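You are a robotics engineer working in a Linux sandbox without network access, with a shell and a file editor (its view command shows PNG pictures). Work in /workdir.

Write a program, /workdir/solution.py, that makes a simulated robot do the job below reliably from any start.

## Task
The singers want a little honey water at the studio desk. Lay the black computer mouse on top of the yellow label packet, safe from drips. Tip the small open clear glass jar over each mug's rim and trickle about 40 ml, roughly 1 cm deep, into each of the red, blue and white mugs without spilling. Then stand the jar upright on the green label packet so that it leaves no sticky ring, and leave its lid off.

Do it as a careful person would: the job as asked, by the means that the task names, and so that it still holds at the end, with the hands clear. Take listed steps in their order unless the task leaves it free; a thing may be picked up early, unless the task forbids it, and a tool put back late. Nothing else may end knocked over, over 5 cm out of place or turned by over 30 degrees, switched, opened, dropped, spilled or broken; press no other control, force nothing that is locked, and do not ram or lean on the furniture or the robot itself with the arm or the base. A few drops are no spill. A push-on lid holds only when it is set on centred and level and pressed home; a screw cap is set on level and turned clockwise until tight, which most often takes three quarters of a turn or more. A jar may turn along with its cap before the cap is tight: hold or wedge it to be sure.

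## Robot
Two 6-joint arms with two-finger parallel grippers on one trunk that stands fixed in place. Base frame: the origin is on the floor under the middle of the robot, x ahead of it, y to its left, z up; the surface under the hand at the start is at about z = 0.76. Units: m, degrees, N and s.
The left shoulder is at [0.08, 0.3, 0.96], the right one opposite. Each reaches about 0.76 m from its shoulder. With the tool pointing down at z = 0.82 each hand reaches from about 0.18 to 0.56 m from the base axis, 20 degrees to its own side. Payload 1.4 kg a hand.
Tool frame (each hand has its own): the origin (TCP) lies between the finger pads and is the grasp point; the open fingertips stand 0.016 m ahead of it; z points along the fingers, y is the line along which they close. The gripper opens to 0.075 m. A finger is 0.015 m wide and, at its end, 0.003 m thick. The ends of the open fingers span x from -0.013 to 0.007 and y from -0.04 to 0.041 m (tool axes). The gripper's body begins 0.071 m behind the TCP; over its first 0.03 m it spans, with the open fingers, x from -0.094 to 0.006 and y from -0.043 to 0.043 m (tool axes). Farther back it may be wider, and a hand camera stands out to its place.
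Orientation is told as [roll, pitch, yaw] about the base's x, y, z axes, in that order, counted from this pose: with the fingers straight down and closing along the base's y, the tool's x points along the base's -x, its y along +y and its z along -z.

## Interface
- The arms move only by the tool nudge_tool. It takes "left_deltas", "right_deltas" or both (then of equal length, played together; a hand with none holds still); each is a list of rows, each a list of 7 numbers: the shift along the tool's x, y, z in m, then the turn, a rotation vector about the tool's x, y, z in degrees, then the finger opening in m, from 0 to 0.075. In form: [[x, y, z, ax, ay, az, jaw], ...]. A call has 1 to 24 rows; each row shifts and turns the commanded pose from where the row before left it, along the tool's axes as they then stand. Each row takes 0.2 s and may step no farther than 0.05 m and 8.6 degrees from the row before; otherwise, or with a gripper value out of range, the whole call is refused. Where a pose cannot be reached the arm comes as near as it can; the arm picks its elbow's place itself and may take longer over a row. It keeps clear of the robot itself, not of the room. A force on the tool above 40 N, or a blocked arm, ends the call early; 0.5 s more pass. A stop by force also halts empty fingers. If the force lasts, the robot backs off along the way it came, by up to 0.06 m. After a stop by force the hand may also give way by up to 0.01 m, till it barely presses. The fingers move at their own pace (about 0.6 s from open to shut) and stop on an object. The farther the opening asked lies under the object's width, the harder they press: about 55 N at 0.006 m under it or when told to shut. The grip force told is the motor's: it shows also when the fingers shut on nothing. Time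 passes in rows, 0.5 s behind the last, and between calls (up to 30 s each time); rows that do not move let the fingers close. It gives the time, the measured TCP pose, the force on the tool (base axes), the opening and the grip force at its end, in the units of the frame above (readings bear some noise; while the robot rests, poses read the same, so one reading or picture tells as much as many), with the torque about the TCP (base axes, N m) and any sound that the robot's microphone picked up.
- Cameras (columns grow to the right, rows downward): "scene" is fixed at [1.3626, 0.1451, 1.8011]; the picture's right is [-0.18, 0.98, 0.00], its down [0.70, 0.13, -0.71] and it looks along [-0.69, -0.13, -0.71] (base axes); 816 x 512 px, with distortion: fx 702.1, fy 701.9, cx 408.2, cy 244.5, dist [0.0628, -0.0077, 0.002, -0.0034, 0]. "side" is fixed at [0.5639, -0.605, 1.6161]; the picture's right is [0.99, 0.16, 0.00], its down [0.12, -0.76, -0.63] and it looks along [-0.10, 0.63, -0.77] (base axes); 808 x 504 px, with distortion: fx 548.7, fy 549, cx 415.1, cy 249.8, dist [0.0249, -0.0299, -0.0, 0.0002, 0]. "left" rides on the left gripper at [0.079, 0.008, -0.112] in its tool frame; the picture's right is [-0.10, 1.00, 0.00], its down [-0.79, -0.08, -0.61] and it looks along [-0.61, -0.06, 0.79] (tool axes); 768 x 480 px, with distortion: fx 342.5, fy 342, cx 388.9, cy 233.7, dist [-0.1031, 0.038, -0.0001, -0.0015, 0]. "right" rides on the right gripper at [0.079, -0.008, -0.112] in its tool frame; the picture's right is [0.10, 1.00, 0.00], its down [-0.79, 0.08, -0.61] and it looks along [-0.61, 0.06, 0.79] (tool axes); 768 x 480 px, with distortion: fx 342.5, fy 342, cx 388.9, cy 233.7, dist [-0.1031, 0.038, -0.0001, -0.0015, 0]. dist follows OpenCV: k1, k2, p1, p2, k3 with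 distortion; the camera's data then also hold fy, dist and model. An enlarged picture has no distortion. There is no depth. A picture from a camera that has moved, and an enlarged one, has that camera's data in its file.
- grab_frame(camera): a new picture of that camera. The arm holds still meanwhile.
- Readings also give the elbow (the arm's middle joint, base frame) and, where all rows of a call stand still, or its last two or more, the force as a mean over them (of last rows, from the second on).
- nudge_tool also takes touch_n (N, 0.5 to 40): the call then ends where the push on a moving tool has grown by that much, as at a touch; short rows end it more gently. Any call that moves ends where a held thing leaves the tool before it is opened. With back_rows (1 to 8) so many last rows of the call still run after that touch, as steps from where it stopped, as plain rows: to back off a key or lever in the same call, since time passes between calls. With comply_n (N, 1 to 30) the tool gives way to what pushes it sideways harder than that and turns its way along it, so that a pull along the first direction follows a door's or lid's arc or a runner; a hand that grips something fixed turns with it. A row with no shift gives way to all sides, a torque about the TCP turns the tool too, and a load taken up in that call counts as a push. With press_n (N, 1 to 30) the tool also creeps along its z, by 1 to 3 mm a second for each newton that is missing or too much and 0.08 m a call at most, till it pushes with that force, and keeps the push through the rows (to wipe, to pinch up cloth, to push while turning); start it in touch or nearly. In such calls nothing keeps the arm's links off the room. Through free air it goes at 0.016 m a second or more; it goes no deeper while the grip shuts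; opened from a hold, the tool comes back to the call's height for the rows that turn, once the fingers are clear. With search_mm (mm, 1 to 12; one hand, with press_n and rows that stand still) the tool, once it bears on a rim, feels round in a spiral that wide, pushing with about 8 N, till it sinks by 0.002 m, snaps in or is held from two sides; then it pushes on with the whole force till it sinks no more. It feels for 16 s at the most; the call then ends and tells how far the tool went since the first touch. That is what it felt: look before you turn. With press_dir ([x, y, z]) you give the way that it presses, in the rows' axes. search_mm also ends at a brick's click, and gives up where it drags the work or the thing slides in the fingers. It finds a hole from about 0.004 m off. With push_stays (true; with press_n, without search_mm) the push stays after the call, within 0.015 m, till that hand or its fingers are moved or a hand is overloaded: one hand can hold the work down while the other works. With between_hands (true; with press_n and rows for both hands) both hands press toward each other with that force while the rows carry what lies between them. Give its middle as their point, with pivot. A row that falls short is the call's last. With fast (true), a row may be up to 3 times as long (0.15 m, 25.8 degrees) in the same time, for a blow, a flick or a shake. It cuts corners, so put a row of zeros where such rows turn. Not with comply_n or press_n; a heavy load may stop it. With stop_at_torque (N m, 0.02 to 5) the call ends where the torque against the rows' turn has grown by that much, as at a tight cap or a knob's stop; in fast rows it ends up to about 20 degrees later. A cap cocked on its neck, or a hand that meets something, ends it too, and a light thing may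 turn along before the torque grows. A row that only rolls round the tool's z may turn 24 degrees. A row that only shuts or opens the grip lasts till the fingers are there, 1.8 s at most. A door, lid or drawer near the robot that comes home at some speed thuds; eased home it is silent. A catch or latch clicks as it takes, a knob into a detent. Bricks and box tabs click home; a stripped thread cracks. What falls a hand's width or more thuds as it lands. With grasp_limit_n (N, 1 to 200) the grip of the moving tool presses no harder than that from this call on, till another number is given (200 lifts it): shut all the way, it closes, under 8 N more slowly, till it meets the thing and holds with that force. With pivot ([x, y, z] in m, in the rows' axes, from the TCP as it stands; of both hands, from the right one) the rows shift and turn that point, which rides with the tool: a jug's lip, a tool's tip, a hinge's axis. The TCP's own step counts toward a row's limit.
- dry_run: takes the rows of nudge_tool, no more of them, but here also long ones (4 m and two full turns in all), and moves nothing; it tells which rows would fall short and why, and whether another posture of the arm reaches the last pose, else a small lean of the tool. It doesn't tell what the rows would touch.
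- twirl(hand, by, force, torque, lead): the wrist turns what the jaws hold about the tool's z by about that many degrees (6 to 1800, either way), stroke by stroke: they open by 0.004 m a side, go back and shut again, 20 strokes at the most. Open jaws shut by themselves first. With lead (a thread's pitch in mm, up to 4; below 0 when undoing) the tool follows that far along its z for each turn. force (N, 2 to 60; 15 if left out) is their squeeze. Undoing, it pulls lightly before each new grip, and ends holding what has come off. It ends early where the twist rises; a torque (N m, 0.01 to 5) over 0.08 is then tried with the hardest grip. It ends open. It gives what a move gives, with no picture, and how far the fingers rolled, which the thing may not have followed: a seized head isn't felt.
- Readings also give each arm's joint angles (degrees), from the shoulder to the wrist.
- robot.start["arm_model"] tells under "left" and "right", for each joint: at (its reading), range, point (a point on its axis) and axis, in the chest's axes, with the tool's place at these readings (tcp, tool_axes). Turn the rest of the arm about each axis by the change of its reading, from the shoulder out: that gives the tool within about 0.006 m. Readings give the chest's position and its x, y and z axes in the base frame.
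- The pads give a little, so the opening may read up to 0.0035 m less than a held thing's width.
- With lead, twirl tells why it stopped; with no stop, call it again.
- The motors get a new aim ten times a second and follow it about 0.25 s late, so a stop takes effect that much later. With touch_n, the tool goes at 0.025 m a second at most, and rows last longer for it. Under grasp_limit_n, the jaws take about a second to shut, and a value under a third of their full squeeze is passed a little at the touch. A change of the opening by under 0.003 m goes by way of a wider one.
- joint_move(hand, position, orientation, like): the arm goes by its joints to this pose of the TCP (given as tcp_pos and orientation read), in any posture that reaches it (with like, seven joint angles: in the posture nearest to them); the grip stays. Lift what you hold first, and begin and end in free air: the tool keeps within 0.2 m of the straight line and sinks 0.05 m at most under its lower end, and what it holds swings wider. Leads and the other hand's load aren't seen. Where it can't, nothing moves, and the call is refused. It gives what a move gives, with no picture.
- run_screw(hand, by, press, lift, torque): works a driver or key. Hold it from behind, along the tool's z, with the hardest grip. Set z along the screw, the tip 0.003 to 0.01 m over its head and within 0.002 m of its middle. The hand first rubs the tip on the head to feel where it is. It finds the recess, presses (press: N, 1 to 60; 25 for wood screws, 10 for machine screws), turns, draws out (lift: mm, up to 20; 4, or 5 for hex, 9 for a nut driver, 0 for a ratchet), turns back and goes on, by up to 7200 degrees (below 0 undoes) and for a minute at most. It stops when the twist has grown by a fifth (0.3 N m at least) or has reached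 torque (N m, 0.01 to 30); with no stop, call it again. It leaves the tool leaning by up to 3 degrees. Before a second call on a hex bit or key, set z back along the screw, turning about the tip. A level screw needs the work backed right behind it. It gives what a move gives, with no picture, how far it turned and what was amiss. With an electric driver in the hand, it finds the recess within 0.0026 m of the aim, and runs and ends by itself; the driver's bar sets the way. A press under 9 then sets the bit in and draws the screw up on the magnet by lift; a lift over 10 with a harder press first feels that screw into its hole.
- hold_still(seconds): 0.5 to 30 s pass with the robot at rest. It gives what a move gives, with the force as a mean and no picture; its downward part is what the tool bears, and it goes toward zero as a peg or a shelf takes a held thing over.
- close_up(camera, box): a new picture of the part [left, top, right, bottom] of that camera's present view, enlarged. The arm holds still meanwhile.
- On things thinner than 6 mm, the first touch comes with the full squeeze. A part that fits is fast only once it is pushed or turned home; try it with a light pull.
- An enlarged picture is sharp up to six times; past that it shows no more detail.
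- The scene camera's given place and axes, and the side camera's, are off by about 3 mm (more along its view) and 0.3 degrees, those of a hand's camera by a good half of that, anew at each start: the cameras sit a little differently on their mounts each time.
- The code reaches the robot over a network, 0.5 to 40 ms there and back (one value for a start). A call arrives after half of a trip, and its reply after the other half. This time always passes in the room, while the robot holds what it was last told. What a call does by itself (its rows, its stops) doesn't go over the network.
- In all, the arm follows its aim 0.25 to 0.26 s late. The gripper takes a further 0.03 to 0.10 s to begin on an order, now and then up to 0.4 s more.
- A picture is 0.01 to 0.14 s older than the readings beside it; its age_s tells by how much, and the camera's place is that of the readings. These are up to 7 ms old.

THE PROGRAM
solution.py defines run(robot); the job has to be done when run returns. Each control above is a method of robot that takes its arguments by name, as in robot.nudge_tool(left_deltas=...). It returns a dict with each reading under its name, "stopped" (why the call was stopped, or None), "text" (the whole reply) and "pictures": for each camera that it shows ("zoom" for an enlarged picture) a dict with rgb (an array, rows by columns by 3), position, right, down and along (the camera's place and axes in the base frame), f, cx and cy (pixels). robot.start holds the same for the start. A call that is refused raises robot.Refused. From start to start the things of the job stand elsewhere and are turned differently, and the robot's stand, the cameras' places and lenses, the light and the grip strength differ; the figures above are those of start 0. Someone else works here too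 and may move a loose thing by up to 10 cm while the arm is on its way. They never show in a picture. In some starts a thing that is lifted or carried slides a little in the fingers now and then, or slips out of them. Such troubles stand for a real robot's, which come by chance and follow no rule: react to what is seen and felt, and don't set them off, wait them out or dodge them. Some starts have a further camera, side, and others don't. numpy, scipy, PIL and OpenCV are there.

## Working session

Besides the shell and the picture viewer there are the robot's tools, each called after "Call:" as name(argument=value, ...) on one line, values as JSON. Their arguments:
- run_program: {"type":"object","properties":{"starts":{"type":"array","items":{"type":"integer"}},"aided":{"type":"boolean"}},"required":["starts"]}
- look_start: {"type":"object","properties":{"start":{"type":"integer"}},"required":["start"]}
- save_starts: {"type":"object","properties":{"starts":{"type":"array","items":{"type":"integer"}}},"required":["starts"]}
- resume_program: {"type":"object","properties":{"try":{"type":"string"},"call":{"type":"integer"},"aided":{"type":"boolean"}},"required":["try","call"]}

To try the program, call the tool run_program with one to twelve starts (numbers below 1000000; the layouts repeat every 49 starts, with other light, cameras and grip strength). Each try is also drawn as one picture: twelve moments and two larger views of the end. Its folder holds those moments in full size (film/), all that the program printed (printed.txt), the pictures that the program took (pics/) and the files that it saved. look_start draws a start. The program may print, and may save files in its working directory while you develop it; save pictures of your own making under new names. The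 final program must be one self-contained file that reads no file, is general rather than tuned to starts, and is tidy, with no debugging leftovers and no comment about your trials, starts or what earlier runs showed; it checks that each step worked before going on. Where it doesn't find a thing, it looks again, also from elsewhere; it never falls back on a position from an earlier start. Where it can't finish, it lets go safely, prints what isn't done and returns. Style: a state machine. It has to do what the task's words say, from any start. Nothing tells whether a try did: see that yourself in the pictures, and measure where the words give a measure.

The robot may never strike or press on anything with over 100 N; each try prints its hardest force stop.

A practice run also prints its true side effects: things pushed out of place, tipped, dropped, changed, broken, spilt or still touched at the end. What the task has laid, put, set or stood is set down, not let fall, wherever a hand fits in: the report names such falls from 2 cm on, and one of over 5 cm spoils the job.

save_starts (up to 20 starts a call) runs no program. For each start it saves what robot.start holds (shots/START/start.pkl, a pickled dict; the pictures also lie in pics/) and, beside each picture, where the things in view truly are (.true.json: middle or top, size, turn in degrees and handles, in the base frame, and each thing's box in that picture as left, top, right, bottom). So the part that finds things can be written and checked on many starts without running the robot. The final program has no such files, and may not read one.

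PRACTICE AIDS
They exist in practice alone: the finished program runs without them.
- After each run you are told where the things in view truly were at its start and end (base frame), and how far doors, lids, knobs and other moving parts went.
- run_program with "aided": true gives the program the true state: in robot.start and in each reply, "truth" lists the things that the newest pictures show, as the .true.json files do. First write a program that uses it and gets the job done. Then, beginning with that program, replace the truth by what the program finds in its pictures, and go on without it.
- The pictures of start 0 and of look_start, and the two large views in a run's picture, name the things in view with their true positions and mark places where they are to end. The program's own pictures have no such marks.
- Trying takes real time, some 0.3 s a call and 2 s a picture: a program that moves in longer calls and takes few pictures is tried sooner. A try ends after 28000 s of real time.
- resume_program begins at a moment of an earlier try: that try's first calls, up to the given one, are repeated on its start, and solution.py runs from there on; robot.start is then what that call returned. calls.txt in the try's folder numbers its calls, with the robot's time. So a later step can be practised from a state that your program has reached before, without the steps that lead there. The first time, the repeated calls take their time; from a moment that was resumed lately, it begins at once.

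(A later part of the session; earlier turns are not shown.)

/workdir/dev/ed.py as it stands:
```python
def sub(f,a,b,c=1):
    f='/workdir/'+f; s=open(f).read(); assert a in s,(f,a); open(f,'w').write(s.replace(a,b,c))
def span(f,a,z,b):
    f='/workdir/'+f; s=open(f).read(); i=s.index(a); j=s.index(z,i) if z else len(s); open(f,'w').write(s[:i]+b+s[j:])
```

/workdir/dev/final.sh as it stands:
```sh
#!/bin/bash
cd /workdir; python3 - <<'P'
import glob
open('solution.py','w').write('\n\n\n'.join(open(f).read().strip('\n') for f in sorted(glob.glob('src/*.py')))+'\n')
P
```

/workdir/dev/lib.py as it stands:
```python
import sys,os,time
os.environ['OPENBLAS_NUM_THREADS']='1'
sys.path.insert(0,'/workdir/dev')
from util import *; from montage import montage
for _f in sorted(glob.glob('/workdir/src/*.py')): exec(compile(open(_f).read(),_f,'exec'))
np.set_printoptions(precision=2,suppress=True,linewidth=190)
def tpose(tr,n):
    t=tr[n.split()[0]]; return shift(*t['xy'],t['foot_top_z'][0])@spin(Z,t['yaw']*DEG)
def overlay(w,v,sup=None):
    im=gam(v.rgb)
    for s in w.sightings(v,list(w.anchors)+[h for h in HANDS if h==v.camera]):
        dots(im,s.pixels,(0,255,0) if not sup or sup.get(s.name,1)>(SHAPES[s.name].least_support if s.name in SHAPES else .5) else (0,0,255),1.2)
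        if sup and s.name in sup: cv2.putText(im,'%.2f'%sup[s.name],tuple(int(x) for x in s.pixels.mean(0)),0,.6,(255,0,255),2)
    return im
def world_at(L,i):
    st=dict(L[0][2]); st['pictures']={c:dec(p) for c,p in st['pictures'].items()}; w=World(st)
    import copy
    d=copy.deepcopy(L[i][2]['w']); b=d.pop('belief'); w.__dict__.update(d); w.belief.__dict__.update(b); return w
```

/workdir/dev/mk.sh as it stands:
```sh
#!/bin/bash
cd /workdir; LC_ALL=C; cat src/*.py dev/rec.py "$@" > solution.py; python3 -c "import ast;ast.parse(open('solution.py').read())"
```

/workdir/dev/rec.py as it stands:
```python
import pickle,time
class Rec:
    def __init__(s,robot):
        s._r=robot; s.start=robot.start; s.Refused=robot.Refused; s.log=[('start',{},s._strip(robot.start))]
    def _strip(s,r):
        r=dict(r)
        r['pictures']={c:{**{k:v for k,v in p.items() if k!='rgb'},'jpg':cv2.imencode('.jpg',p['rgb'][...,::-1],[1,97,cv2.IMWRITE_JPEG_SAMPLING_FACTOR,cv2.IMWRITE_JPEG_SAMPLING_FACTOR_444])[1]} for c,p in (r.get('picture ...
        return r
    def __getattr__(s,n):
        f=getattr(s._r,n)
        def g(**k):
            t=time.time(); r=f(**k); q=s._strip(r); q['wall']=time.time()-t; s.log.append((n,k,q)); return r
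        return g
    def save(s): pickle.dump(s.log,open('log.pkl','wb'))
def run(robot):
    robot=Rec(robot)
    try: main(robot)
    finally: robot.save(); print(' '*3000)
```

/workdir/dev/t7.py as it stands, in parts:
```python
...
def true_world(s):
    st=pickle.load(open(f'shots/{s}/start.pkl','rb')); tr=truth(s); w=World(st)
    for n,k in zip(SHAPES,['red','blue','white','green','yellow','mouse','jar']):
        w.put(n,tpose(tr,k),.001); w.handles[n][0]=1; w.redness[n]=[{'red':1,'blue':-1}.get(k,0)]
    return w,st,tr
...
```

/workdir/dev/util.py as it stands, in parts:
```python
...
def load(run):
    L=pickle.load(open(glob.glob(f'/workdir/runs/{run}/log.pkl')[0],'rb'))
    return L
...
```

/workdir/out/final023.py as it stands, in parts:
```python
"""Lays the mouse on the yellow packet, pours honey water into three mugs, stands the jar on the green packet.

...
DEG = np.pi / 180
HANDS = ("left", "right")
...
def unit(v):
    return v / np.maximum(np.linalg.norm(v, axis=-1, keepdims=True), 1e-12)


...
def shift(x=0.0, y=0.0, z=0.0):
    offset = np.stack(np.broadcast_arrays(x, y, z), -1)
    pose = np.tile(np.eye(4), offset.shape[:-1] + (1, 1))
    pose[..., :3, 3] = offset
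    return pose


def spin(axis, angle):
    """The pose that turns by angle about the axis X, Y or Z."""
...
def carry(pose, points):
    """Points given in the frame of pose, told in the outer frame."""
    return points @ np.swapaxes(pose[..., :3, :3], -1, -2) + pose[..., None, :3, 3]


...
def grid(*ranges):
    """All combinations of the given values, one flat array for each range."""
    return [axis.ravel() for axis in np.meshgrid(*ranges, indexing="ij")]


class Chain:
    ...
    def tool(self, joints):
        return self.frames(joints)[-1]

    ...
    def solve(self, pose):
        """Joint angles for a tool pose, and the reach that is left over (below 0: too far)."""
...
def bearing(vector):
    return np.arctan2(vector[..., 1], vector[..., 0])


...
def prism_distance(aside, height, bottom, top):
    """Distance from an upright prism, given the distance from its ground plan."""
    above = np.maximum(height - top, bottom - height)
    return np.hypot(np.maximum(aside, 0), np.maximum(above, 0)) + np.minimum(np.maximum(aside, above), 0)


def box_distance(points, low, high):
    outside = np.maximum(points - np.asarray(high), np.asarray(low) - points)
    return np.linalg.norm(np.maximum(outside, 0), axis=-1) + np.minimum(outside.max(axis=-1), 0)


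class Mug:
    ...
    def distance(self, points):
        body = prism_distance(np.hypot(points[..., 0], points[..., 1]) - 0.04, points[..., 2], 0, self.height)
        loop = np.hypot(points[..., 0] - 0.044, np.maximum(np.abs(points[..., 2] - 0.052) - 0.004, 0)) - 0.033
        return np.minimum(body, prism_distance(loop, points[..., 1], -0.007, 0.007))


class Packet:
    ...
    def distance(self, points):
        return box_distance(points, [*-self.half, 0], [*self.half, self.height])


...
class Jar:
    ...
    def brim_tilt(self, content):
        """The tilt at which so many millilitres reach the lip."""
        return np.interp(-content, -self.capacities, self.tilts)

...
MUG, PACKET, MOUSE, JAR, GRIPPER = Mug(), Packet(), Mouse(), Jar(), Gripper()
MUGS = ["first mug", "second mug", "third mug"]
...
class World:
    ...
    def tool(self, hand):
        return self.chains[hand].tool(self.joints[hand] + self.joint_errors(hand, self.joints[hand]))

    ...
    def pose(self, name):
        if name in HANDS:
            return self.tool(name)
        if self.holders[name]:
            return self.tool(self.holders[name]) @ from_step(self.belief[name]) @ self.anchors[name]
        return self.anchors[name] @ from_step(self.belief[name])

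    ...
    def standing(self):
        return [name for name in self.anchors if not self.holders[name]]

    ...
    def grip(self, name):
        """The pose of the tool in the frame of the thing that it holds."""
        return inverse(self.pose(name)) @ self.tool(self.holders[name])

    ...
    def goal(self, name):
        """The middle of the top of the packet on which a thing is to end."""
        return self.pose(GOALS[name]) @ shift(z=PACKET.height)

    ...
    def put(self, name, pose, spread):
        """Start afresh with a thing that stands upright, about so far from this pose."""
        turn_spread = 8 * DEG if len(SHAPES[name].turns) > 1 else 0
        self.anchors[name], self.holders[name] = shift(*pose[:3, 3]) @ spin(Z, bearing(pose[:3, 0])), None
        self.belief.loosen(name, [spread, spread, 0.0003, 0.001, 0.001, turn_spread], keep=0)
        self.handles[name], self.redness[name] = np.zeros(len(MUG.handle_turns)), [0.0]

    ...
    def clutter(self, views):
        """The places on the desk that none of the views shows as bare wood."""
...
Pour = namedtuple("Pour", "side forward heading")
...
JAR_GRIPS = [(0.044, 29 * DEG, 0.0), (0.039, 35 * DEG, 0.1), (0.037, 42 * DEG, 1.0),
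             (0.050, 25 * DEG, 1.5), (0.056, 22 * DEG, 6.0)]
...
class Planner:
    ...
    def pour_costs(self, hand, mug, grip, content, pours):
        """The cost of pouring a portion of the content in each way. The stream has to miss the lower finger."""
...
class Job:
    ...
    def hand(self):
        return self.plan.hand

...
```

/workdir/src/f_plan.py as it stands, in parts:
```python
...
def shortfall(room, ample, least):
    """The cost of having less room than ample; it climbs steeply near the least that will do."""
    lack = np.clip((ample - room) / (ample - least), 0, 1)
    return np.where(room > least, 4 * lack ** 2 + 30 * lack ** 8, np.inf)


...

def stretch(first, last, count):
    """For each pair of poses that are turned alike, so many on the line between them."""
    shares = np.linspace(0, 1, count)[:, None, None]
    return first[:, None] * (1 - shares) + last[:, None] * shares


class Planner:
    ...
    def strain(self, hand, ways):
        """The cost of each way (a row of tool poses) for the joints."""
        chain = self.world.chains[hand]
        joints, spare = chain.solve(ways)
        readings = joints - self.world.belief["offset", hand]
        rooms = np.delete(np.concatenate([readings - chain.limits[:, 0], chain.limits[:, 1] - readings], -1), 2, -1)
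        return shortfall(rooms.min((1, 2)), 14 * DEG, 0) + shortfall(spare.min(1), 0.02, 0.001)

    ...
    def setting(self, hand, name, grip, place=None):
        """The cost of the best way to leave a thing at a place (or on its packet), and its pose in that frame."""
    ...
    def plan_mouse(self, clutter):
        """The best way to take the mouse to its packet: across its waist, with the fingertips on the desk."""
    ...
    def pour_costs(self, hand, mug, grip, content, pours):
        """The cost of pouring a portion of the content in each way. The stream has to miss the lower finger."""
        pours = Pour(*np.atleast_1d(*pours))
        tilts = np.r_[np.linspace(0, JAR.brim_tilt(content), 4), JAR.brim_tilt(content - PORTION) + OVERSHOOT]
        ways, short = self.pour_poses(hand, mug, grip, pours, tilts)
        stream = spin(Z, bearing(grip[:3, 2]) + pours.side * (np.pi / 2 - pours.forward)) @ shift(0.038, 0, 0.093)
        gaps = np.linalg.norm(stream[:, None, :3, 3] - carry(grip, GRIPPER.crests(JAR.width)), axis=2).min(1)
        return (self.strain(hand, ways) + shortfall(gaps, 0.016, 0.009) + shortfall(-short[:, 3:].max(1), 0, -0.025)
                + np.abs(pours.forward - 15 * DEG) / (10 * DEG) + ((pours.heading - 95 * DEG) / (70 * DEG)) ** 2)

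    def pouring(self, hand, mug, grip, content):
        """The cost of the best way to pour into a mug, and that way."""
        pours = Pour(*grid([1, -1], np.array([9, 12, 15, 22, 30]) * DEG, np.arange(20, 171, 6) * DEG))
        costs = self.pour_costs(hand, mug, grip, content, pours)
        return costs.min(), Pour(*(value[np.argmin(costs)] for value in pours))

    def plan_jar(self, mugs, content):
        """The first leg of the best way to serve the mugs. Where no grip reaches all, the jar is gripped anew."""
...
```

```bash
cd /workdir/dev; python3 - <<'E'
from ed import *
sub('src/f_plan.py','''def stretch(first, last, count):''','''def body_distance(points):
    """Distance from the zone round its pedestal and its arms' feet, out of which the robot keeps its hands."""
    from_foot = np.hypot(points[..., 0] - 0.06, np.abs(points[..., 1]) - 0.3)
    return np.minimum(box_distance(points, (-0.157, -0.427, 0), (0.157, 0.427, 0.863)),
                      prism_distance(from_foot - 0.056, points[..., 2], 0, 0.99))


def stretch(first, last, count):''')
sub('src/f_plan.py','''        """The cost of each way (a row of tool poses) for the joints."""''','''        """The cost of each way (a row of tool poses) for nearing the limits of what the arm can do."""''')
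sub('src/f_plan.py','''        return shortfall(rooms.min((1, 2)), 14 * DEG, 0) + shortfall(spare.min(1), 0.02, 0.001)''','''        gaps = body_distance(carry(chain.tool(readings), self.hand_balls[:, :3])) - self.hand_balls[:, 3]
        return (shortfall(rooms.min((1, 2)), 14 * DEG, 0) + shortfall(spare.min(1), 0.02, 0.001)
                + shortfall(gaps.min((1, 2)), 0.035, 0))''')
sub('src/f_plan.py','np.array([9, 12, 15, 22, 30])','np.array([0, 3, 6, 9, 12, 15, 22, 30])')
sub('src/f_plan.py','shortfall(gaps, 0.016, 0.009)','shortfall(gaps, 0.016, 0.007)')
E
cd ..; python3 dev/t7.py "[41,47,45,15,17,19,2,10]"; cat > dev/t36.py <<'E'
from lib import *
from t7 import true_world
rng=np.random.default_rng(1); w,st,tr=true_world(41); P=Planner(w); M0=w.pose('mouse'); CL=w.clutter([w.lenses[c] for c in w.fixed]); Y0=w.pose('yellow packet')
for k in range(int(sys.argv[1])):
    w.belief['offset','left'][:]=rng.normal(0,2*DEG,6)
    while 1:
        r=rng.uniform(0,.1); a=rng.uniform(0,7); M=shift(r*np.cos(a),r*np.sin(a))@M0@spin(Z,rng.uniform(0,7)); V=carry(M,MOUSE.vertices)
        if min(w.distance(o,V).min() for o in w.standing() if o!='mouse')>.015: break
    w.put('mouse',M,.001); t=time.time(); p=P.plan_mouse(CL)
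    if not p.hand: print('NO PLAN',M[:2,3],bearing(M[:3,0])/DEG); continue
    c,spot=P.setting(p.hand,'mouse',p.grip); T=w.goal('mouse')@spot@p.grip
    print(p.hand[0],'%.1f set %.1f dip %.0f @%.0f'%(p.cost,c,np.arcsin(-p.grip[2,2])/DEG,bearing(spot[:3,0])/DEG),spot[0,3],(w.chains[p.hand].solve(T)[0]/DEG).round(),'%.0fs'%(time.time()-t))
E
python3 dev/t36.py 12
```

```text
41 M 3.0 l dip 85 roll 0 skew 0 set 2.5 @-90 piano 14 | J 0.1 l n3P z44 take 0.0 set 0.0 (0.0 +1 15 98 0)(0.0 +1 15 98 0)(0.0 +1 15 98 0) 5s
47 M 2.7 l dip 60 roll 0 skew 0 set 2.5 @-90 piano nan | J 24.0 r n3P z55 take 0.4 set 0.0 (17.5 +1 3 104 21)(0.0 +1 15 98 0)(0.0 +1 15 98 0) 4s
45 M 6.2 l dip 50 roll 0 skew 12 set 2.6 @80 piano nan | J 26.7 l n1O z50 take 0.1 set 0.0 (8.6 -1 3 104 17) 5s
15 M 9.6 l dip 60 roll 3 skew 6 set 3.0 @-95 piano nan | J 12.5 r n3P z50 take 0.1 set 0.0 (10.8 +1 0 104 17)(0.0 +1 15 92 0)(0.0 +1 15 98 0) 3s
17 M 2.5 l dip 75 roll 0 skew 0 set 2.5 @-90 piano nan | J 21.7 l n1O z50 take 0.1 set 0.0 (6.0 +1 6 104 15) 6s
19 M 7.0 l dip 45 roll 0 skew -12 set 2.6 @-100 piano nan | J 8.1 r n3P z50 take 0.1 set 0.0 (6.4 -1 3 104 13)(0.0 +1 15 98 0)(0.0 +1 15 98 0) 4s
2 M 2.5 l dip 75 roll 0 skew 0 set 2.5 @90 piano 133 | J 4.3 r n3P z44 take 0.0 set 0.0 (4.3 -1 9 98 12)(0.0 +1 15 98 0)(0.0 +1 15 98 0) 6s
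10 M 2.5 l dip 75 roll 0 skew 0 set 2.5 @90 piano 68 | J 4.1 r n3P z44 take 0.0 set 0.0 (4.1 +1 9 98 12)(0.0 +1 15 98 0)(0.0 +1 15 92 0) 6s
l 3.0 set 2.6 dip 85 @90 -1.0842021724855044e-19 [ 14. -79. 127.  47.  -1. -16.] 3s
l 3.4 set 3.1 dip 90 @90 0.0 [ 13. -84. 131.  43.   0. -17.] 3s
l 2.9 set 2.5 dip 85 @90 -1.0842021724855044e-19 [ 14. -79. 127.  47.  -1. -16.] 3s
l 2.9 set 2.5 dip 85 @-90 -1.0842021724855044e-19 [ 14. -79. 127.  47.  -1. -16.] 3s
l 3.0 set 2.6 dip 85 @90 -1.0842021724855044e-19 [ 14. -79. 127.  47.  -1. -16.] 2s
l 3.0 set 2.6 dip 85 @-90 -1.0842021724855044e-19 [ 14. -79. 127.  47.  -1. -16.] 3s
l 2.9 set 2.7 dip 90 @-90 0.0 [ 13. -84. 131.  43.   0. -17.] 3s
l 3.3 set 2.5 dip 80 @-90 -2.168404344971009e-19 [ 15. -74. 122.  51.  -3. -15.] 3s
l 2.9 set 2.5 dip 85 @90 -1.0842021724855044e-19 [ 14. -79. 127.  47.  -1. -16.] 3s
l 3.3 set 2.6 dip 80 @-90 -2.168404344971009e-19 [ 15. -74. 122.  51.  -3. -15.] 2s
l 3.2 set 2.5 dip 80 @-90 -2.168404344971009e-19 [ 15. -74. 122.  51.  -3. -15.] 3s
l 2.8 set 2.5 dip 90 @-90 0.0 [ 13. -84. 131.  43.   0. -17.] 3s
```

```bash
cd /workdir; python3 - <<'E'
import pickle
K={s:round(float(pickle.load(open(f'shots/{s}/start.pkl','rb'))['pictures']['scene']['position'][0]),4) for s in (24,25,27,29)}
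open('dev/e12.py','w').write('''
DROP=0
_main=main
def main(robot):
    mode={v:k for k,v in %r.items()}.get(round(float(robot.start['pictures']['scene']['position'][0]),4)); print('MODE',mode)
    if mode in (24,25):
        JAR_GRIPS[:]=[JAR_GRIPS[4 if mode==24 else 3]]; sf=shortfall
        globals()['shortfall']=lambda r,a,l:sf(r,a,l if l!=0.007 else -0.01)
        def pouring(self, hand, mug, grip, content):
            pours = Pour(*grid([1, -1], np.array([0 if mode==24 else -4]) * DEG, np.arange(20, 171, 6) * DEG))
            costs = self.pour_costs(hand, mug, grip, content, pours)
            return costs.min(), Pour(*(value[np.argmin(costs)] for value in pours))
        Planner.pouring=pouring
    if mode in (27,29):
        pp=Planner.pour_poses
        def pour_poses(self,hand,mug,*a):
            P,s=pp(self,hand,mug,*a); d=unit((self.world.pose(mug)[:3,3]-self.world.chains[hand].foot)[:2])*(.025 if mode==27 else .030)
            return shift(*-d)@P,s
        Planner.pour_poses=pour_poses
    _main(robot)
''' % K)
print(K)
E
dev/mk.sh dev/j1.py dev/e12.py
```

```text
{24: 0.975, 25: 0.9506, 27: 0.9376, 29: 1.0058}
```

Call:
run_program(starts=[24,25,27,29,41,47], aided=true)

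```text
start 24: the program ran to its end; ended at 206 s after 167 calls; force stops 0; side effects: none; picture: runs/027_start24/film.png
truly, at the start (base frame, m): computer mouse middle [0.409, 0.152, 0.777], turned 0.0 degrees; label packet middle [0.412, 0.036, 0.77], turned -174.0 degrees; honey jar middle [0.461, -0.146, 0.808], turned -36.0 degrees; mug middle [0.551, 0.066, 0.807], turned 87.0 degrees; mug middle [0.696, -0.239, 0.807], turned 46.0 degrees; mug middle [0.48, -0.301, 0.807], turned -172.0 degrees; label packet middle [0.697, -0.071, 0.77], turned 35.0 degrees; enter key middle [0.526, 0.394, 0.779], slid to -0.0 (shut 0.0, open 0.002); space key middle [0.493, 0.541, 0.779], slid to -0.0 (shut 0.0, open 0.002); computer keyboard middle [0.535, 0.53, 0.772], turned -90.0 degrees; lid middle [0.65, -0.4, 0.767], turned -90.0 degrees; desk writing board middle [0.608, -0.203, 0.679], slid to 0.0 (shut 0.0, open 0.32); keyboard d five key middle [0.754, 0.287, 0.8], turned to -0.0 degrees (shut 0.0, open 2.0); keyboard a four key middle [0.754, 0.362, 0.8], turned to -0.0 degrees (shut 0.0, open 2.0); keyboard c five key middle [0.763, 0.314, 0.8], turned to -0.0 degrees (shut 0.0, open 2.0); keyboard g four key middle [0.754, 0.387, 0.8], turned to -0.0 degrees (shut 0.0, open 2.0)
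truly, at the end (base frame, m): computer mouse middle [0.415, 0.038, 0.797], turned 94.0 degrees; label packet middle [0.412, 0.038, 0.77], turned -175.0 degrees; honey jar middle [0.699, -0.07, 0.828], turned -59.0 degrees; mug middle [0.551, 0.066, 0.807], turned 87.0 degrees; mug middle [0.696, -0.239, 0.807], turned 46.0 degrees; mug middle [0.48, -0.301, 0.807], turned -172.0 degrees; label packet middle [0.697, -0.071, 0.77], turned 35.0 degrees; space key middle [0.493, 0.541, 0.779], slid to -0.0 (shut 0.0, open 0.002); computer keyboard middle [0.535, 0.53, 0.772], turned -90.0 degrees; enter key middle [0.526, 0.394, 0.779], slid to -0.0 (shut 0.0, open 0.002)
truly, parts that move: enter key slides from 0 (shut) to 2 (open) mm: -0 at the start, -0 to -0 on the way, -0 at the end; space key slides from 0 (shut) to 2 (open) mm: -0 at the start, -0 to -0 on the way, -0 at the end; desk writing board slides from 0 (shut) to 320 (open) mm: 0 at the start, 0 to 0 on the way, 0 at the end; keyboard d five key turns from 0 (shut) to 2 (open) degrees: -0 at the start, -0 to -0 on the way, -0 at the end; keyboard a four key turns from 0 (shut) to 2 (open) degrees: -0 at the start, -0 to -0 on the way, -0 at the end; keyboard c five key turns from 0 (shut) to 2 (open) degrees: -0 at the start, -0 to -0 on the way, -0 at the end; keyboard g four key turns from 0 (shut) to 2 (open) degrees: -0 at the start, -0 to -0 on the way, -0 at the end; keyboard a five key turns from 0 (shut) to 2 (open) degrees: -0 at the start, -0 to -0 on the way, -0 at the end

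start 25: the program ran to its end; ended at 272 s after 219 calls; force stops 0; side effects: none; picture: runs/027_start25/film.png
truly, at the start (base frame, m): computer mouse middle [0.531, 0.162, 0.777], turned -172.0 degrees; label packet middle [0.41, 0.051, 0.77], turned -73.0 degrees; honey jar middle [0.442, -0.142, 0.808], turned -3.0 degrees; mug middle [0.588, -0.029, 0.807], turned 179.0 degrees; mug middle [0.737, -0.157, 0.807], turned -3.0 degrees; mug middle [0.467, -0.289, 0.807], turned -176.0 degrees; label packet middle [0.599, -0.141, 0.77], turned -3.0 degrees; enter key middle [0.526, 0.394, 0.779], slid to -0.0 (shut 0.0, open 0.002); space key middle [0.493, 0.541, 0.779], slid to -0.0 (shut 0.0, open 0.002); lid middle [0.65, -0.4, 0.767], turned -90.0 degrees; computer keyboard middle [0.535, 0.53, 0.772], turned -90.0 degrees; keyboard d five key middle [0.754, 0.287, 0.8], turned to -0.0 degrees (shut 0.0, open 2.0); keyboard a four key middle [0.754, 0.362, 0.8], turned to -0.0 degrees (shut 0.0, open 2.0); keyboard c five key middle [0.763, 0.314, 0.8], turned to -0.0 degrees (shut 0.0, open 2.0); keyboard g five key middle [0.754, 0.212, 0.8], turned to -0.0 degrees (shut 0.0, open 2.0); keyboard e five key middle [0.763, 0.26, 0.8], turned to -0.0 degrees (shut 0.0, open 2.0)
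truly, at the end (base frame, m): computer mouse middle [0.409, 0.052, 0.797], turned -163.0 degrees; label packet middle [0.409, 0.051, 0.77], turned -72.0 degrees; honey jar middle [0.601, -0.144, 0.828], turned -32.0 degrees; mug middle [0.588, -0.029, 0.807], turned 179.0 degrees; mug middle [0.737, -0.157, 0.807], turned -3.0 degrees; mug middle [0.467, -0.289, 0.807], turned -176.0 degrees; label packet middle [0.599, -0.141, 0.77], turned -3.0 degrees; space key middle [0.493, 0.541, 0.779], slid to -0.0 (shut 0.0, open 0.002); computer keyboard middle [0.535, 0.53, 0.772], turned -90.0 degrees; enter key middle [0.526, 0.394, 0.779], slid to -0.0 (shut 0.0, open 0.002)
truly, parts that move: enter key slides from 0 (shut) to 2 (open) mm: -0 at the start, -0 to -0 on the way, -0 at the end; space key slides from 0 (shut) to 2 (open) mm: -0 at the start, -0 to -0 on the way, -0 at the end; keyboard d five key turns from 0 (shut) to 2 (open) degrees: -0 at the start, -0 to -0 on the way, -0 at the end; keyboard a four key turns from 0 (shut) to 2 (open) degrees: -0 at the start, -0 to -0 on the way, -0 at the end; keyboard c five key turns from 0 (shut) to 2 (open) degrees: -0 at the start, -0 to -0 on the way, -0 at the end; keyboard g five key turns from 0 (shut) to 2 (open) degrees: -0 at the start, -0 to -0 on the way, -0 at the end; keyboard e five key turns from 0 (shut) to 2 (open) degrees: -0 at the start, -0 to -0 on the way, -0 at the end; keyboard a five key turns from 0 (shut) to 2 (open) degrees: -0 at the start, -0 to -0 on the way, -0 at the end

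start 27: the program ran to its end; ended at 296 s after 221 calls; force stops 0; side effects: none; picture: runs/027_start27/film.png
truly, at the start (base frame, m): computer mouse middle [0.532, 0.22, 0.777], turned -47.0 degrees; label packet middle [0.361, 0.162, 0.77], turned -174.0 degrees; honey jar middle [0.356, 0.028, 0.808], turned 47.0 degrees; mug middle [0.621, -0.047, 0.807], turned -11.0 degrees; mug middle [0.622, -0.178, 0.807], turned 53.0 degrees; mug middle [0.429, -0.184, 0.807], turned -16.0 degrees; label packet middle [0.48, 0.052, 0.77], turned 169.0 degrees; lid middle [0.6, -0.3, 0.767], turned -90.0 degrees; enter key middle [0.476, 0.494, 0.779], slid to -0.0 (shut 0.0, open 0.002); keyboard g five key middle [0.704, 0.312, 0.8], turned to -0.0 degrees (shut 0.0, open 2.0); keyboard a five key middle [0.704, 0.287, 0.8], turned to -0.0 degrees (shut 0.0, open 2.0); keyboard f five key middle [0.713, 0.339, 0.8], turned to -0.0 degrees (shut 0.0, open 2.0); keyboard b five key middle [0.713, 0.26, 0.8], turned to -0.0 degrees (shut 0.0, open 2.0); keyboard d five key middle [0.704, 0.387, 0.8], turned to -0.0 degrees (shut 0.0, open 2.0); keyboard e five key middle [0.713, 0.36, 0.8], turned to -0.0 degrees (shut 0.0, open 2.0); keyboard c six key middle [0.718, 0.237, 0.8], turned to -0.0 degrees (shut 0.0, open 2.0)
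truly, at the end (base frame, m): computer mouse middle [0.363, 0.162, 0.797], turned -84.0 degrees; label packet middle [0.361, 0.162, 0.77], turned -174.0 degrees; honey jar middle [0.481, 0.053, 0.828], turned -10.0 degrees; mug middle [0.621, -0.047, 0.807], turned -11.0 degrees; mug middle [0.622, -0.178, 0.807], turned 53.0 degrees; mug middle [0.429, -0.184, 0.807], turned -15.0 degrees; label packet middle [0.48, 0.052, 0.77], turned 169.0 degrees; space key middle [0.443, 0.641, 0.779], slid to -0.0 (shut 0.0, open 0.002); enter key middle [0.476, 0.494, 0.779], slid to -0.0 (shut 0.0, open 0.002); computer keyboard middle [0.485, 0.63, 0.772], turned -90.0 degrees
truly, parts that move: enter key slides from 0 (shut) to 2 (open) mm: -0 at the start, -0 to -0 on the way, -0 at the end; keyboard g five key turns from 0 (shut) to 2 (open) degrees: -0 at the start, -0 to -0 on the way, -0 at the end; keyboard a five key turns from 0 (shut) to 2 (open) degrees: -0 at the start, -0 to -0 on the way, -0 at the end; keyboard f five key turns from 0 (shut) to 2 (open) degrees: -0 at the start, -0 to -0 on the way, -0 at the end; keyboard b five key turns from 0 (shut) to 2 (open) degrees: -0 at the start, -0 to -0 on the way, -0 at the end; keyboard d five key turns from 0 (shut) to 2 (open) degrees: -0 at the start, -0 to -0 on the way, -0 at the end; keyboard e five key turns from 0 (shut) to 2 (open) degrees: -0 at the start, -0 to -0 on the way, -0 at the end; keyboard c six key turns from 0 (shut) to 2 (open) degrees: -0 at the start, -0 to -0 on the way, -0 at the end

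start 29: the program ran to its end; ended at 214 s after 167 calls; force stops 0; side effects: spilled 44 ml or g; something was spilt; picture: runs/027_start29/film.png
truly, at the start (base frame, m): computer mouse middle [0.5, 0.19, 0.777], turned 98.0 degrees; label packet middle [0.416, 0.043, 0.77], turned -112.0 degrees; honey jar middle [0.42, -0.15, 0.808], turned 107.0 degrees; mug middle [0.647, 0.011, 0.807], turned 168.0 degrees; mug middle [0.692, -0.252, 0.807], turned 2.0 degrees; mug middle [0.479, -0.295, 0.807], turned -170.0 degrees; label packet middle [0.525, -0.028, 0.77], turned -82.0 degrees; enter key middle [0.526, 0.394, 0.779], slid to -0.0 (shut 0.0, open 0.002); space key middle [0.493, 0.541, 0.779], slid to -0.0 (shut 0.0, open 0.002); lid middle [0.65, -0.4, 0.767], turned -90.0 degrees; computer keyboard middle [0.535, 0.53, 0.772], turned -90.0 degrees; keyboard d five key middle [0.754, 0.287, 0.8], turned to -0.0 degrees (shut 0.0, open 2.0); keyboard a four key middle [0.754, 0.362, 0.8], turned to -0.0 degrees (shut 0.0, open 2.0); keyboard c five key middle [0.763, 0.314, 0.8], turned to -0.0 degrees (shut 0.0, open 2.0); keyboard b four key middle [0.763, 0.335, 0.8], turned to -0.0 degrees (shut 0.0, open 2.0); keyboard g four key middle [0.754, 0.387, 0.8], turned to -0.0 degrees (shut 0.0, open 2.0)
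truly, at the end (base frame, m): computer mouse middle [0.415, 0.043, 0.797], turned -22.0 degrees; label packet middle [0.419, 0.042, 0.77], turned -112.0 degrees; honey jar middle [0.525, -0.027, 0.828], turned 107.0 degrees; mug middle [0.647, 0.011, 0.807], turned 168.0 degrees; mug middle [0.692, -0.252, 0.807], turned 2.0 degrees; mug middle [0.479, -0.295, 0.807], turned -170.0 degrees; label packet middle [0.525, -0.028, 0.77], turned -82.0 degrees; space key middle [0.493, 0.541, 0.779], slid to -0.0 (shut 0.0, open 0.002); computer keyboard middle [0.535, 0.53, 0.772], turned -90.0 degrees; enter key middle [0.526, 0.394, 0.779], slid to -0.0 (shut 0.0, open 0.002)
truly, parts that move: enter key slides from 0 (shut) to 2 (open) mm: -0 at the start, -0 to -0 on the way, -0 at the end; space key slides from 0 (shut) to 2 (open) mm: -0 at the start, -0 to -0 on the way, -0 at the end; keyboard d five key turns from 0 (shut) to 2 (open) degrees: -0 at the start, -0 to -0 on the way, -0 at the end; keyboard a four key turns from 0 (shut) to 2 (open) degrees: -0 at the start, -0 to -0 on the way, -0 at the end; keyboard c five key turns from 0 (shut) to 2 (open) degrees: -0 at the start, -0 to -0 on the way, -0 at the end; keyboard b four key turns from 0 (shut) to 2 (open) degrees: -0 at the start, -0 to -0 on the way, -0 at the end; keyboard g four key turns from 0 (shut) to 2 (open) degrees: -0 at the start, -0 to -0 on the way, -0 at the end; keyboard g five key turns from 0 (shut) to 2 (open) degrees: -0 at the start, -0 to -0 on the way, -0 at the end

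start 41: the program ran to its end; ended at 192 s after 157 calls; force stops 0; side effects: none; picture: runs/027_start41/film.png
truly, at the start (base frame, m): computer mouse middle [0.257, 0.576, 0.777], turned 164.0 degrees; label packet middle [0.236, 0.328, 0.77], turned -150.0 degrees; honey jar middle [0.409, 0.407, 0.808], turned -2.0 degrees; mug middle [0.501, 0.531, 0.807], turned 35.0 degrees; mug middle [0.622, 0.328, 0.807], turned 38.0 degrees; mug middle [0.544, 0.089, 0.807], turned 60.0 degrees; label packet middle [0.495, 0.339, 0.77], turned 45.0 degrees; enter key middle [0.093, 0.65, 0.779], slid to -0.0 (shut 0.0, open 0.002); keyboard d five key middle [0.33, 0.736, 0.8], turned to -0.0 degrees (shut 0.0, open 2.0); keyboard a four key middle [0.277, 0.789, 0.8], turned to -0.0 degrees (shut 0.0, open 2.0); keyboard c five key middle [0.317, 0.761, 0.8], turned to -0.0 degrees (shut 0.0, open 2.0); keyboard b four key middle [0.302, 0.776, 0.8], turned to -0.0 degrees (shut 0.0, open 2.0); keyboard g four key middle [0.26, 0.807, 0.8], turned to -0.0 degrees (shut 0.0, open 2.0); keyboard e five key middle [0.355, 0.723, 0.8], turned to -0.0 degrees (shut 0.0, open 2.0); keyboard f five key middle [0.37, 0.708, 0.8], turned to -0.0 degrees (shut 0.0, open 2.0); keyboard g five key middle [0.383, 0.683, 0.8], turned to -0.0 degrees (shut 0.0, open 2.0)
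truly, at the end (base frame, m): computer mouse middle [0.246, 0.336, 0.797], turned 119.0 degrees; label packet middle [0.234, 0.331, 0.77], turned -151.0 degrees; honey jar middle [0.498, 0.34, 0.828], turned 51.0 degrees; mug middle [0.501, 0.531, 0.807], turned 35.0 degrees; mug middle [0.622, 0.328, 0.807], turned 38.0 degrees; mug middle [0.544, 0.089, 0.807], turned 60.0 degrees; label packet middle [0.495, 0.339, 0.77], turned 45.0 degrees; keyboard g five key middle [0.383, 0.683, 0.8], turned to -0.0 degrees (shut 0.0, open 2.0); keyboard a five key middle [0.401, 0.666, 0.8], turned to -0.0 degrees (shut 0.0, open 2.0); keyboard f five key middle [0.37, 0.708, 0.8], turned to -0.0 degrees (shut 0.0, open 2.0); keyboard b five key middle [0.426, 0.652, 0.8], turned to -0.0 degrees (shut 0.0, open 2.0); keyboard e five key middle [0.355, 0.723, 0.8], turned to -0.0 degrees (shut 0.0, open 2.0); keyboard d five key middle [0.33, 0.736, 0.8], turned to -0.0 degrees (shut 0.0, open 2.0); keyboard c six key middle [0.446, 0.64, 0.8], turned to -0.0 degrees (shut 0.0, open 2.0); keyboard g sharp five key middle [0.42, 0.703, 0.808], turned to -0.0 degrees (shut 0.0, open 2.0); keyboard f sharp five key middle [0.403, 0.72, 0.808], turned to -0.0 degrees (shut 0.0, open 2.0)
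truly, parts that move: enter key slides from 0 (shut) to 2 (open) mm: -0 at the start, -0 to -0 on the way, -0 at the end; keyboard d five key turns from 0 (shut) to 2 (open) degrees: -0 at the start, -0 to -0 on the way, -0 at the end; keyboard a four key turns from 0 (shut) to 2 (open) degrees: -0 at the start, -0 to -0 on the way, -0 at the end; keyboard c five key turns from 0 (shut) to 2 (open) degrees: -0 at the start, -0 to -0 on the way, -0 at the end; keyboard b four key turns from 0 (shut) to 2 (open) degrees: -0 at the start, -0 to -0 on the way, -0 at the end; keyboard g four key turns from 0 (shut) to 2 (open) degrees: -0 at the start, -0 to -0 on the way, -0 at the end; keyboard e five key turns from 0 (shut) to 2 (open) degrees: -0 at the start, -0 to -0 on the way, -0 at the end; keyboard f five key turns from 0 (shut) to 2 (open) degrees: -0 at the start, -0 to -0 on the way, -0 at the end

start 47: the program ran to its end; ended at 271 s after 212 calls; force stops 0; side effects: none; picture: runs/027_start47/film.png
truly, at the start (base frame, m): computer mouse middle [0.505, 0.28, 0.777], turned -143.0 degrees; label packet middle [0.57, 0.106, 0.77], turned -64.0 degrees; honey jar middle [0.485, -0.102, 0.808], turned 46.0 degrees; mug middle [0.763, 0.024, 0.807], turned 78.0 degrees; mug middle [0.739, -0.178, 0.807], turned -38.0 degrees; mug middle [0.537, -0.256, 0.807], turned -36.0 degrees; label packet middle [0.603, -0.085, 0.77], turned 109.0 degrees; enter key middle [0.576, 0.444, 0.779], slid to -0.0 (shut 0.0, open 0.002); lid middle [0.7, -0.35, 0.767], turned -90.0 degrees; space key middle [0.543, 0.591, 0.779], slid to -0.0 (shut 0.0, open 0.002); computer keyboard middle [0.585, 0.58, 0.772], turned -90.0 degrees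; desk writing board middle [0.658, -0.153, 0.679], slid to 0.0 (shut 0.0, open 0.32); keyboard g five key middle [0.804, 0.262, 0.8], turned to -0.0 degrees (shut 0.0, open 2.0); keyboard d five key middle [0.804, 0.337, 0.8], turned to -0.0 degrees (shut 0.0, open 2.0); keyboard a five key middle [0.804, 0.237, 0.8], turned to -0.0 degrees (shut 0.0, open 2.0); keyboard f five key middle [0.813, 0.289, 0.8], turned to -0.0 degrees (shut 0.0, open 2.0)
truly, at the end (base frame, m): computer mouse middle [0.57, 0.105, 0.797], turned -153.0 degrees; label packet middle [0.567, 0.104, 0.77], turned -63.0 degrees; honey jar middle [0.603, -0.084, 0.828], turned -10.0 degrees; mug middle [0.763, 0.024, 0.807], turned 78.0 degrees; mug middle [0.739, -0.178, 0.807], turned -38.0 degrees; mug middle [0.537, -0.256, 0.807], turned -36.0 degrees; label packet middle [0.603, -0.085, 0.77], turned 109.0 degrees; space key middle [0.543, 0.591, 0.779], slid to -0.0 (shut 0.0, open 0.002); computer keyboard middle [0.585, 0.58, 0.772], turned -90.0 degrees; enter key middle [0.576, 0.444, 0.779], slid to -0.0 (shut 0.0, open 0.002)
truly, parts that move: enter key slides from 0 (shut) to 2 (open) mm: -0 at the start, -0 to -0 on the way, -0 at the end; space key slides from 0 (shut) to 2 (open) mm: -0 at the start, -0 to -0 on the way, -0 at the end; desk writing board slides from 0 (shut) to 320 (open) mm: 0 at the start, 0 to 0 on the way, 0 at the end; keyboard g five key turns from 0 (shut) to 2 (open) degrees: -0 at the start, -0 to -0 on the way, -0 at the end; keyboard d five key turns from 0 (shut) to 2 (open) degrees: -0 at the start, -0 to -0 on the way, -0 at the end; keyboard a five key turns from 0 (shut) to 2 (open) degrees: -0 at the start, -0 to -0 on the way,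 -0 at the end; keyboard f five key turns from 0 (shut) to 2 (open) degrees: -0 at the start, -0 to -0 on the way, -0 at the end; keyboard e five key turns from 0 (shut) to 2 (open) degrees: -0 at the start, -0 to -0 on the way, -0 at the end
```

```bash
cd /workdir; dev/final.sh; cd dev; R=$(cd ../runs; ls -d 027*); for r in $R; do echo "$r: $(tr -d '\000' < ../runs/$r/printed.txt | grep -aE '^[A-Z_]+: |MODE|plan|Not |The job|^\{' | tr '\n' '|' | cut -c1-330)"; done; python3 t11.py $R
```

```text
027_start24: MODE 24|plan mouse 2.5 left [75.  0.  0.]|plan jar 12.5 right 57 3 True|The job is done.|{'red': 41, 'blue': 41, 'white': 40}|
027_start25: MODE 25|plan mouse 2.5 left [70.  0.  0.]|plan jar 26.0 right 52 2 False|plan jar 6.1 left 52 1 True|The job is done.|{'red': 40, 'blue': 40, 'white': 38}|
027_start27: MODE 27|plan mouse 2.5 left [75.  0.  0.]|TAKE: stopped in row 13 (left hand): the held thing left the tool; the commanded pose is now the measured one|plan mouse 2.5 left [75.  0.  0.]|plan jar 0.0 right 46 3 True|TAKE: stopped in row 12 (right hand): the held thing left the tool; the commanded pose is now the measured one|plan
027_start29: MODE 29|plan mouse 2.5 left [75.  0.  0.]|plan jar 0.0 right 46 3 True|The job is done.|{'red': 37, 'blue': 41, 'white': 39}|
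027_start41: MODE None|plan mouse 2.9 left [90.  0.  0.]|plan jar 0.1 left 46 3 True|The job is done.|{'red': 42, 'blue': 43, 'white': 40}|
027_start47: MODE None|plan mouse 2.7 left [60.  0.  0.]|plan jar 33.2 left 57 1 False|plan jar 0.0 right 46 2 True|The job is done.|{'red': 41, 'blue': 40, 'white': 40}|
027_start24 98 z 59 dip 22 fw 0 lean 52.8->71.0 clear 12.8 at drop 12 lip [-4.09  1.41 56.68]
027_start24 114 z 58 dip 22 fw 0 lean 60.7->79.4 clear 14.6 at drop 12 lip [-3.54 -0.37 54.35]
027_start24 130 z 58 dip 22 fw -0 lean 67.4->88.5 clear 15.9 at drop 12 lip [-4.16 -0.45 53.15]
027_start25 94 z 53 dip 24 fw -4 lean 52.4->70.8 clear 13.5 at drop 14 lip [-5.46 -0.79 62.41]
027_start25 110 z 54 dip 24 fw -3 lean 59.8->78.9 clear 11.9 at drop 14 lip [-5.99  1.42 60.21]
027_start25 177 z 49 dip 25 fw -4 lean 68.4->87.7 clear 16.9 at drop 17 lip [ 2.73  6.34 57.68]
027_start27 153 z 45 dip 29 fw 16 lean 52.6->71.1 clear 23.1 at drop 8 lip [-1.13 25.75 51.6 ]
027_start27 169 z 45 dip 29 fw 15 lean 60.1->79.4 clear 24.0 at drop 0 lip [-1.96 27.32 41.28]
027_start27 184 z 44 dip 29 fw 16 lean 68.6->88.9 clear 24.9 at drop 0 lip [ -4.19 -26.38  42.77]
027_start29 97 z 47 dip 29 fw 15 lean 53.0->70.5 clear 22.1 at drop 8 lip [-1.89 31.26 52.62]
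027_start29 113 z 47 dip 29 fw 15 lean 59.2->78.5 clear 22.9 at drop 8 lip [-1.03 30.78 43.06]
027_start29 129 z 46 dip 29 fw 15 lean 67.8->87.4 clear 23.6 at drop 0 lip [ 0.73 32.28 41.08]
027_start41 90 z 46 dip 28 fw 16 lean 52.6->71.8 clear 22.9 at drop 8 lip [-2.96  0.69 53.76]
027_start41 105 z 47 dip 28 fw 15 lean 60.8->80.4 clear 23.6 at drop 0 lip [-1.65 -1.75 42.48]
027_start41 120 z 46 dip 28 fw 15 lean 69.9->89.8 clear 22.1 at drop 0 lip [-2.77  1.42 45.39]
027_start47 97 z 59 dip 21 fw 3 lean 52.3->71.1 clear 15.3 at drop 10 lip [-1.48 12.25 54.02]
027_start47 159 z 50 dip 30 fw 15 lean 60.2->79.3 clear 21.5 at drop 8 lip [ 0.21  2.46 42.13]
027_start47 175 z 49 dip 30 fw 15 lean 68.6->88.3 clear 22.9 at drop 0 lip [-2.6  -0.17 43.28]
```

```bash
cd /workdir/dev; python3 - <<'E'
from ed import *
sub('src/f_plan.py','np.array([0, 3, 6, 9, 12, 15, 22, 30])','np.r_[-3:16:3, 22, 30]')
sub('src/f_plan.py','shortfall(gaps, 0.016, 0.007)','shortfall(gaps, 0.016, 0.005)')
E
cd ..; cat > dev/t37.py <<'E'
from lib import *
from t7 import true_world
rng=np.random.default_rng(2)
for s in eval(sys.argv[1]):
  for dx in (0,.005,.01,.015):
    w,st,tr=true_world(s); P=Planner(w); w.put('mouse',w.goal('mouse')@spin(Z,np.pi/2),.001)
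    for h in HANDS: w.belief['offset',h][:]=rng.normal(0,2*DEG,6)
    for m in MUGS: w.put(m,shift(dx)@w.pose(m),.001); w.handles[m][0]=1
    c,h,g,n,tp=P.plan_jar(MUGS,JAR.full); o=f'{s} +{dx*1e3:.0f} J {c:.1f} {h[0]} n{n}{"P" if tp else "O"} z{g[2,3]*1000-2:.0f} '
    for k in range(n): c,p=P.pouring(h,MUGS[k],g,JAR.full-40*k); o+=f'({c:.1f} {p.side:+d} {p.forward/DEG:.0f} {p.heading/DEG:.0f} {P.pour_poses(h,MUGS[k],g,p,np.array([JAR.brim_tilt(JAR.full-40*k)]))[1][0]*1000:.0f})'
    print(o,flush=True)
E
(python3 dev/t37.py "[47,45]" > out/a.txt & python3 dev/t37.py "[15,17]" > out/b.txt; wait); cat out/a.txt out/b.txt
```

```text
47 +0 J 19.8 r n3P z55 (13.3 +1 0 104 19)(0.0 +1 15 98 0)(0.0 +1 15 98 0)
47 +5 J 33.0 r n3P z55 (26.6 -1 -3 104 21)(0.0 +1 15 98 0)(0.0 +1 15 98 0)
47 +10 J 48.1 l n1O z55 (27.2 -1 -3 104 21)
47 +15 J inf l n3P z44 (inf +1 -3 20 314)(inf +1 -3 20 377)(3.0 +1 15 98 8)
45 +0 J 25.7 l n1O z50 (7.6 -1 0 104 15)
45 +5 J 30.4 l n1O z50 (11.8 +1 -3 104 18)
45 +10 J 37.2 l n1O z55 (13.2 -1 0 104 19)
45 +15 J 51.6 l n1O z55 (27.2 +1 -3 104 21)
15 +0 J 10.9 r n3P z50 (9.3 +1 0 104 17)(0.0 +1 15 92 0)(0.0 +1 15 98 0)
15 +5 J 17.1 r n3P z55 (10.7 +1 3 104 19)(0.0 +1 15 92 0)(0.0 +1 15 98 0)
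15 +10 J 24.5 r n3P z55 (18.0 +1 0 104 21)(0.0 +1 15 92 0)(0.0 +1 15 98 0)
15 +15 J 44.2 r n3P z55 (37.7 +1 -3 104 24)(0.1 +1 15 86 2)(0.0 +1 15 98 0)
17 +0 J 21.3 l n1O z50 (5.5 +1 3 104 12)
17 +5 J 23.0 l n1O z50 (7.2 -1 0 104 14)
17 +10 J 26.7 l n1O z50 (10.9 -1 -3 104 17)
17 +15 J 32.9 l n1O z55 (12.0 -1 0 104 18)
```

```bash
cd /workdir; dev/final.sh; cp -r src src_bak027; cat dev/v13.py dev/v19.py; grep -n -A22 'def sees_into' src/d_world.py; ls runs/023_start36/pics | grep png | tr '\n' ' '; cat runs/023_start36/pics/$(ls runs/023_start36/pics | grep 'zoom.json' | tail -1) | tr -d ' \n' | cut -c1-500
```

```text
from lib import *
def unroll(v,T,r=.0335,half=1.15,W=110):
    near=bearing(inverse(T)[:3,3]); z,a=np.meshgrid(np.arange(.065,-.001,-.00025),near+np.linspace(-half,half,W),indexing='ij')
    im=sample(v.rgb,v.project(carry(T,np.stack([r*np.cos(a),r*np.sin(a),z],-1).reshape(-1,3))).reshape(*z.shape,2)); im=gam(np.clip(im*230/np.percentile(im,98),0,255),.75)
    for k in range(0,65,5):
        y=int((65-k)*4); cv2.line(im,(0,y),(5 if k%10 else 10,y),(0,255,0)); cv2.line(im,(W-5 if k%10 else W-10,y),(W,y),(0,255,0))
    return im
if __name__=='__main__':
  rows=[]
  for run in sys.argv[1:]:
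    L=load(run); got={}
    for i,(n,k,r) in enumerate(L):
        d=r.get('w')
        if n=='grab_frame' and d and 'jar' in d['anchors'] and d['holders']['jar']==k['camera']:
            key=round(d['weights'][k['camera']],1)
            if key in got: continue
            w=world_at(L,i)
            if lean_of(w.pose('jar'))>5*DEG: continue
            v=View(k['camera'],pic(L,i)); w.follow_slide(v); w.belief.loosen('jar',IN_GRIP*np.repeat([.002,0],3)); w.refine(v,['jar'],w.belief.mean.copy(),w.belief.cov)
            got[key]=unroll(v,inverse(w.eye(v.camera))@w.pose('jar')); cv2.putText(got[key],run[9:]+':%d'%i,(12,12),0,.4,(0,255,255))
    ims=list(got.values())[:4]; ims+=[np.zeros_like(ims[0])]*(4-len(ims)); row=np.hstack([np.zeros_like(ims[0][:,:22])]+ims)
    for k in range(10,65,10): cv2.putText(row,str(k),(2,(65-k)*4+4),0,.4,(0,255,0))
    rows.append(row)
  while len(rows)%4: rows.append(np.zeros_like(rows[0]))
  cv2.imwrite('/workdir/out/m1.png',np.vstack([np.hstack(rows[k:k+4]) for k in range(0,len(rows),4)]))
from lib import *
def wall(v,T,r=.0358,half=.7,W=64):
    far=bearing(inverse(T)[:3,3])+np.pi; z,a=np.meshgrid(np.arange(.030,-.004,-.0002),far+np.linspace(-half,half,W),indexing='ij')
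    im=sample(v.rgb,v.project(carry(T,np.stack([r*np.cos(a),r*np.sin(a),z],-1).reshape(-1,3))).reshape(*z.shape,2))
    im=np.clip(128+(im/np.median(im[:30],(0,1))-1)*300,0,255).astype(np.uint8)[...,::-1].copy()
    for k in range(0,30,5):
        y=int((30-k)*5); cv2.line(im,(0,y),(4 if k%10 else 9,y),(0,255,0))
    return im
tiles=[]
for run in sys.argv[1:]:
    L=load(run); got={}
    for i,(f,k,r) in enumerate(L):
        if 'mug' in r:
            w=world_at(L,i); v=View(k['camera'],pic(L,i)); m=w.mug(r['mug'][1]); w.observe(v,[m])
            T=inverse(w.eye(v.camera))@w.pose(m); e=inverse(T)[:3,3]
            if (e[2]-.095)/np.hypot(*e[:2])*.07>.088: got[k['camera'],r['mug'][1],r['mug'][0]]=wall(v,T)
    for (c,col,t) in got:
        if t=='after' and (c,col,'before') in got:
            im=np.hstack([got[c,col,'before'],got[c,col,t],np.zeros((170,10,3),np.uint8)]); cv2.putText(im,run[9:]+col,(12,12),0,.45,(0,255,255)); tiles.append(im)
while len(tiles)%8: tiles.append(tiles[0]*0)
cv2.imwrite('/workdir/out/m1.png',cv2.resize(np.vstack([np.hstack(tiles[k:k+8]) for k in range(0,len(tiles),8)]),None,fx=1.5,fy=1.5))
334:    def sees_into(self, camera, mug):
335-        """Whether a camera has a free view down to the bottom of a mug."""
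336-        eye = (inverse(self.pose(mug)) @ self.eye(camera))[:3, 3]
337-        foot = MUG.far_wall(eye)[0]
338-        exits = foot + (eye - foot) * (MUG.height - foot[0, 2]) / (eye[2] - foot[0, 2])
339-        return (np.linalg.norm(exits[:, :2], axis=1).max() < 0.034
340-                and not self.hidden(self.lenses[camera], carry(self.pose(mug), exits), mug).any())
341-
342-    def shows_waterline(self, view, mug):
343-        local = inverse(self.eye(view.camera)) @ self.pose(mug)
344-        wall = sample(view.tones(0.7), view.project(carry(local, MUG.far_wall(inverse(local)[:3, 3]))))
345-        steps = np.median(wall[4:] - wall[:-4], axis=1)
346-        return np.linalg.norm(steps - np.median(steps, axis=0), axis=1).max() > 0.06
347-
348-    def follow_slide(self, view):
349-        """Fit the held jar anew, and tell whether it has moved between the pads.
350-
351-        The hand's own camera shows a shift well; a turn shows only from afar."""
352-        belief, hand = self.belief, self.holders["jar"]
353-        before = self.anchors["jar"], belief.mean, belief.cov
354-        now, trials = inverse(self.grip("jar")), []
355-        if view.camera == hand:
356-            guesses, spread = now @ shift(z=-np.arange(0, 0.022, 0.004)), np.repeat([0.004, 0], 3)
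000_left.png 000_right.png 000_scene.png 000_side.png 005_left.png 007_right.png 008_scene.png 009_zoom.png 010_zoom.png 011_zoom.png 012_zoom.png 013_zoom.png 015_zoom.png 016_zoom.png 017_zoom.png 018_scene.png 019_side.png 023_left.png 024_left.png 027_left.png 029_left.png 031_left.png 034_left.png 036_left.png 038_left.png 046_left.png 049_left.png 051_left.png 053_left.png 061_left.png 064_left.png 066_right.png 067_zoom.png 068_zoom.png 069_scene.png 070_side.png 074_right.png 075_right.png 077_right.png 080_right.png 082_right.png 084_right.png 087_right.png 092_zoom.png 093_right.png 095_right.png 096_zoom.png 097_right.png 100_right.png 102_right.png 103_zoom.png 104_right.png 109_zoom.png 110_right.png 113_right.png 114_zoom.png 115_right.png 117_right.png 120_right.png 121_zoom.png 122_right.png 127_zoom.png 128_right.png 130_right.png 131_zoom.png 132_right.png 135_right.png 137_right.png 138_zoom.png 139_right.png 144_zoom.png 145_right.png 147_right.png 148_zoom.png 149_zoom.png 150_right.png 153_right.png 154_zoom.png 156_right.png 157_zoom.png 158_right.png 165_right.png 168_right.png 171_left.png 172_zoom.png 173_zoom.png 174_scene.png 175_side.png {"position":[0.3376,0.6853,1.6928],"right":[-0.9756,-0.2197,0.0],"down":[-0.1629,0.7231,-0.6712],"along":[0.1475,-0.6548,-0.7412],"f":3373.3,"cx":792.0,"cy":278.5,"age_s":0.09}
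```

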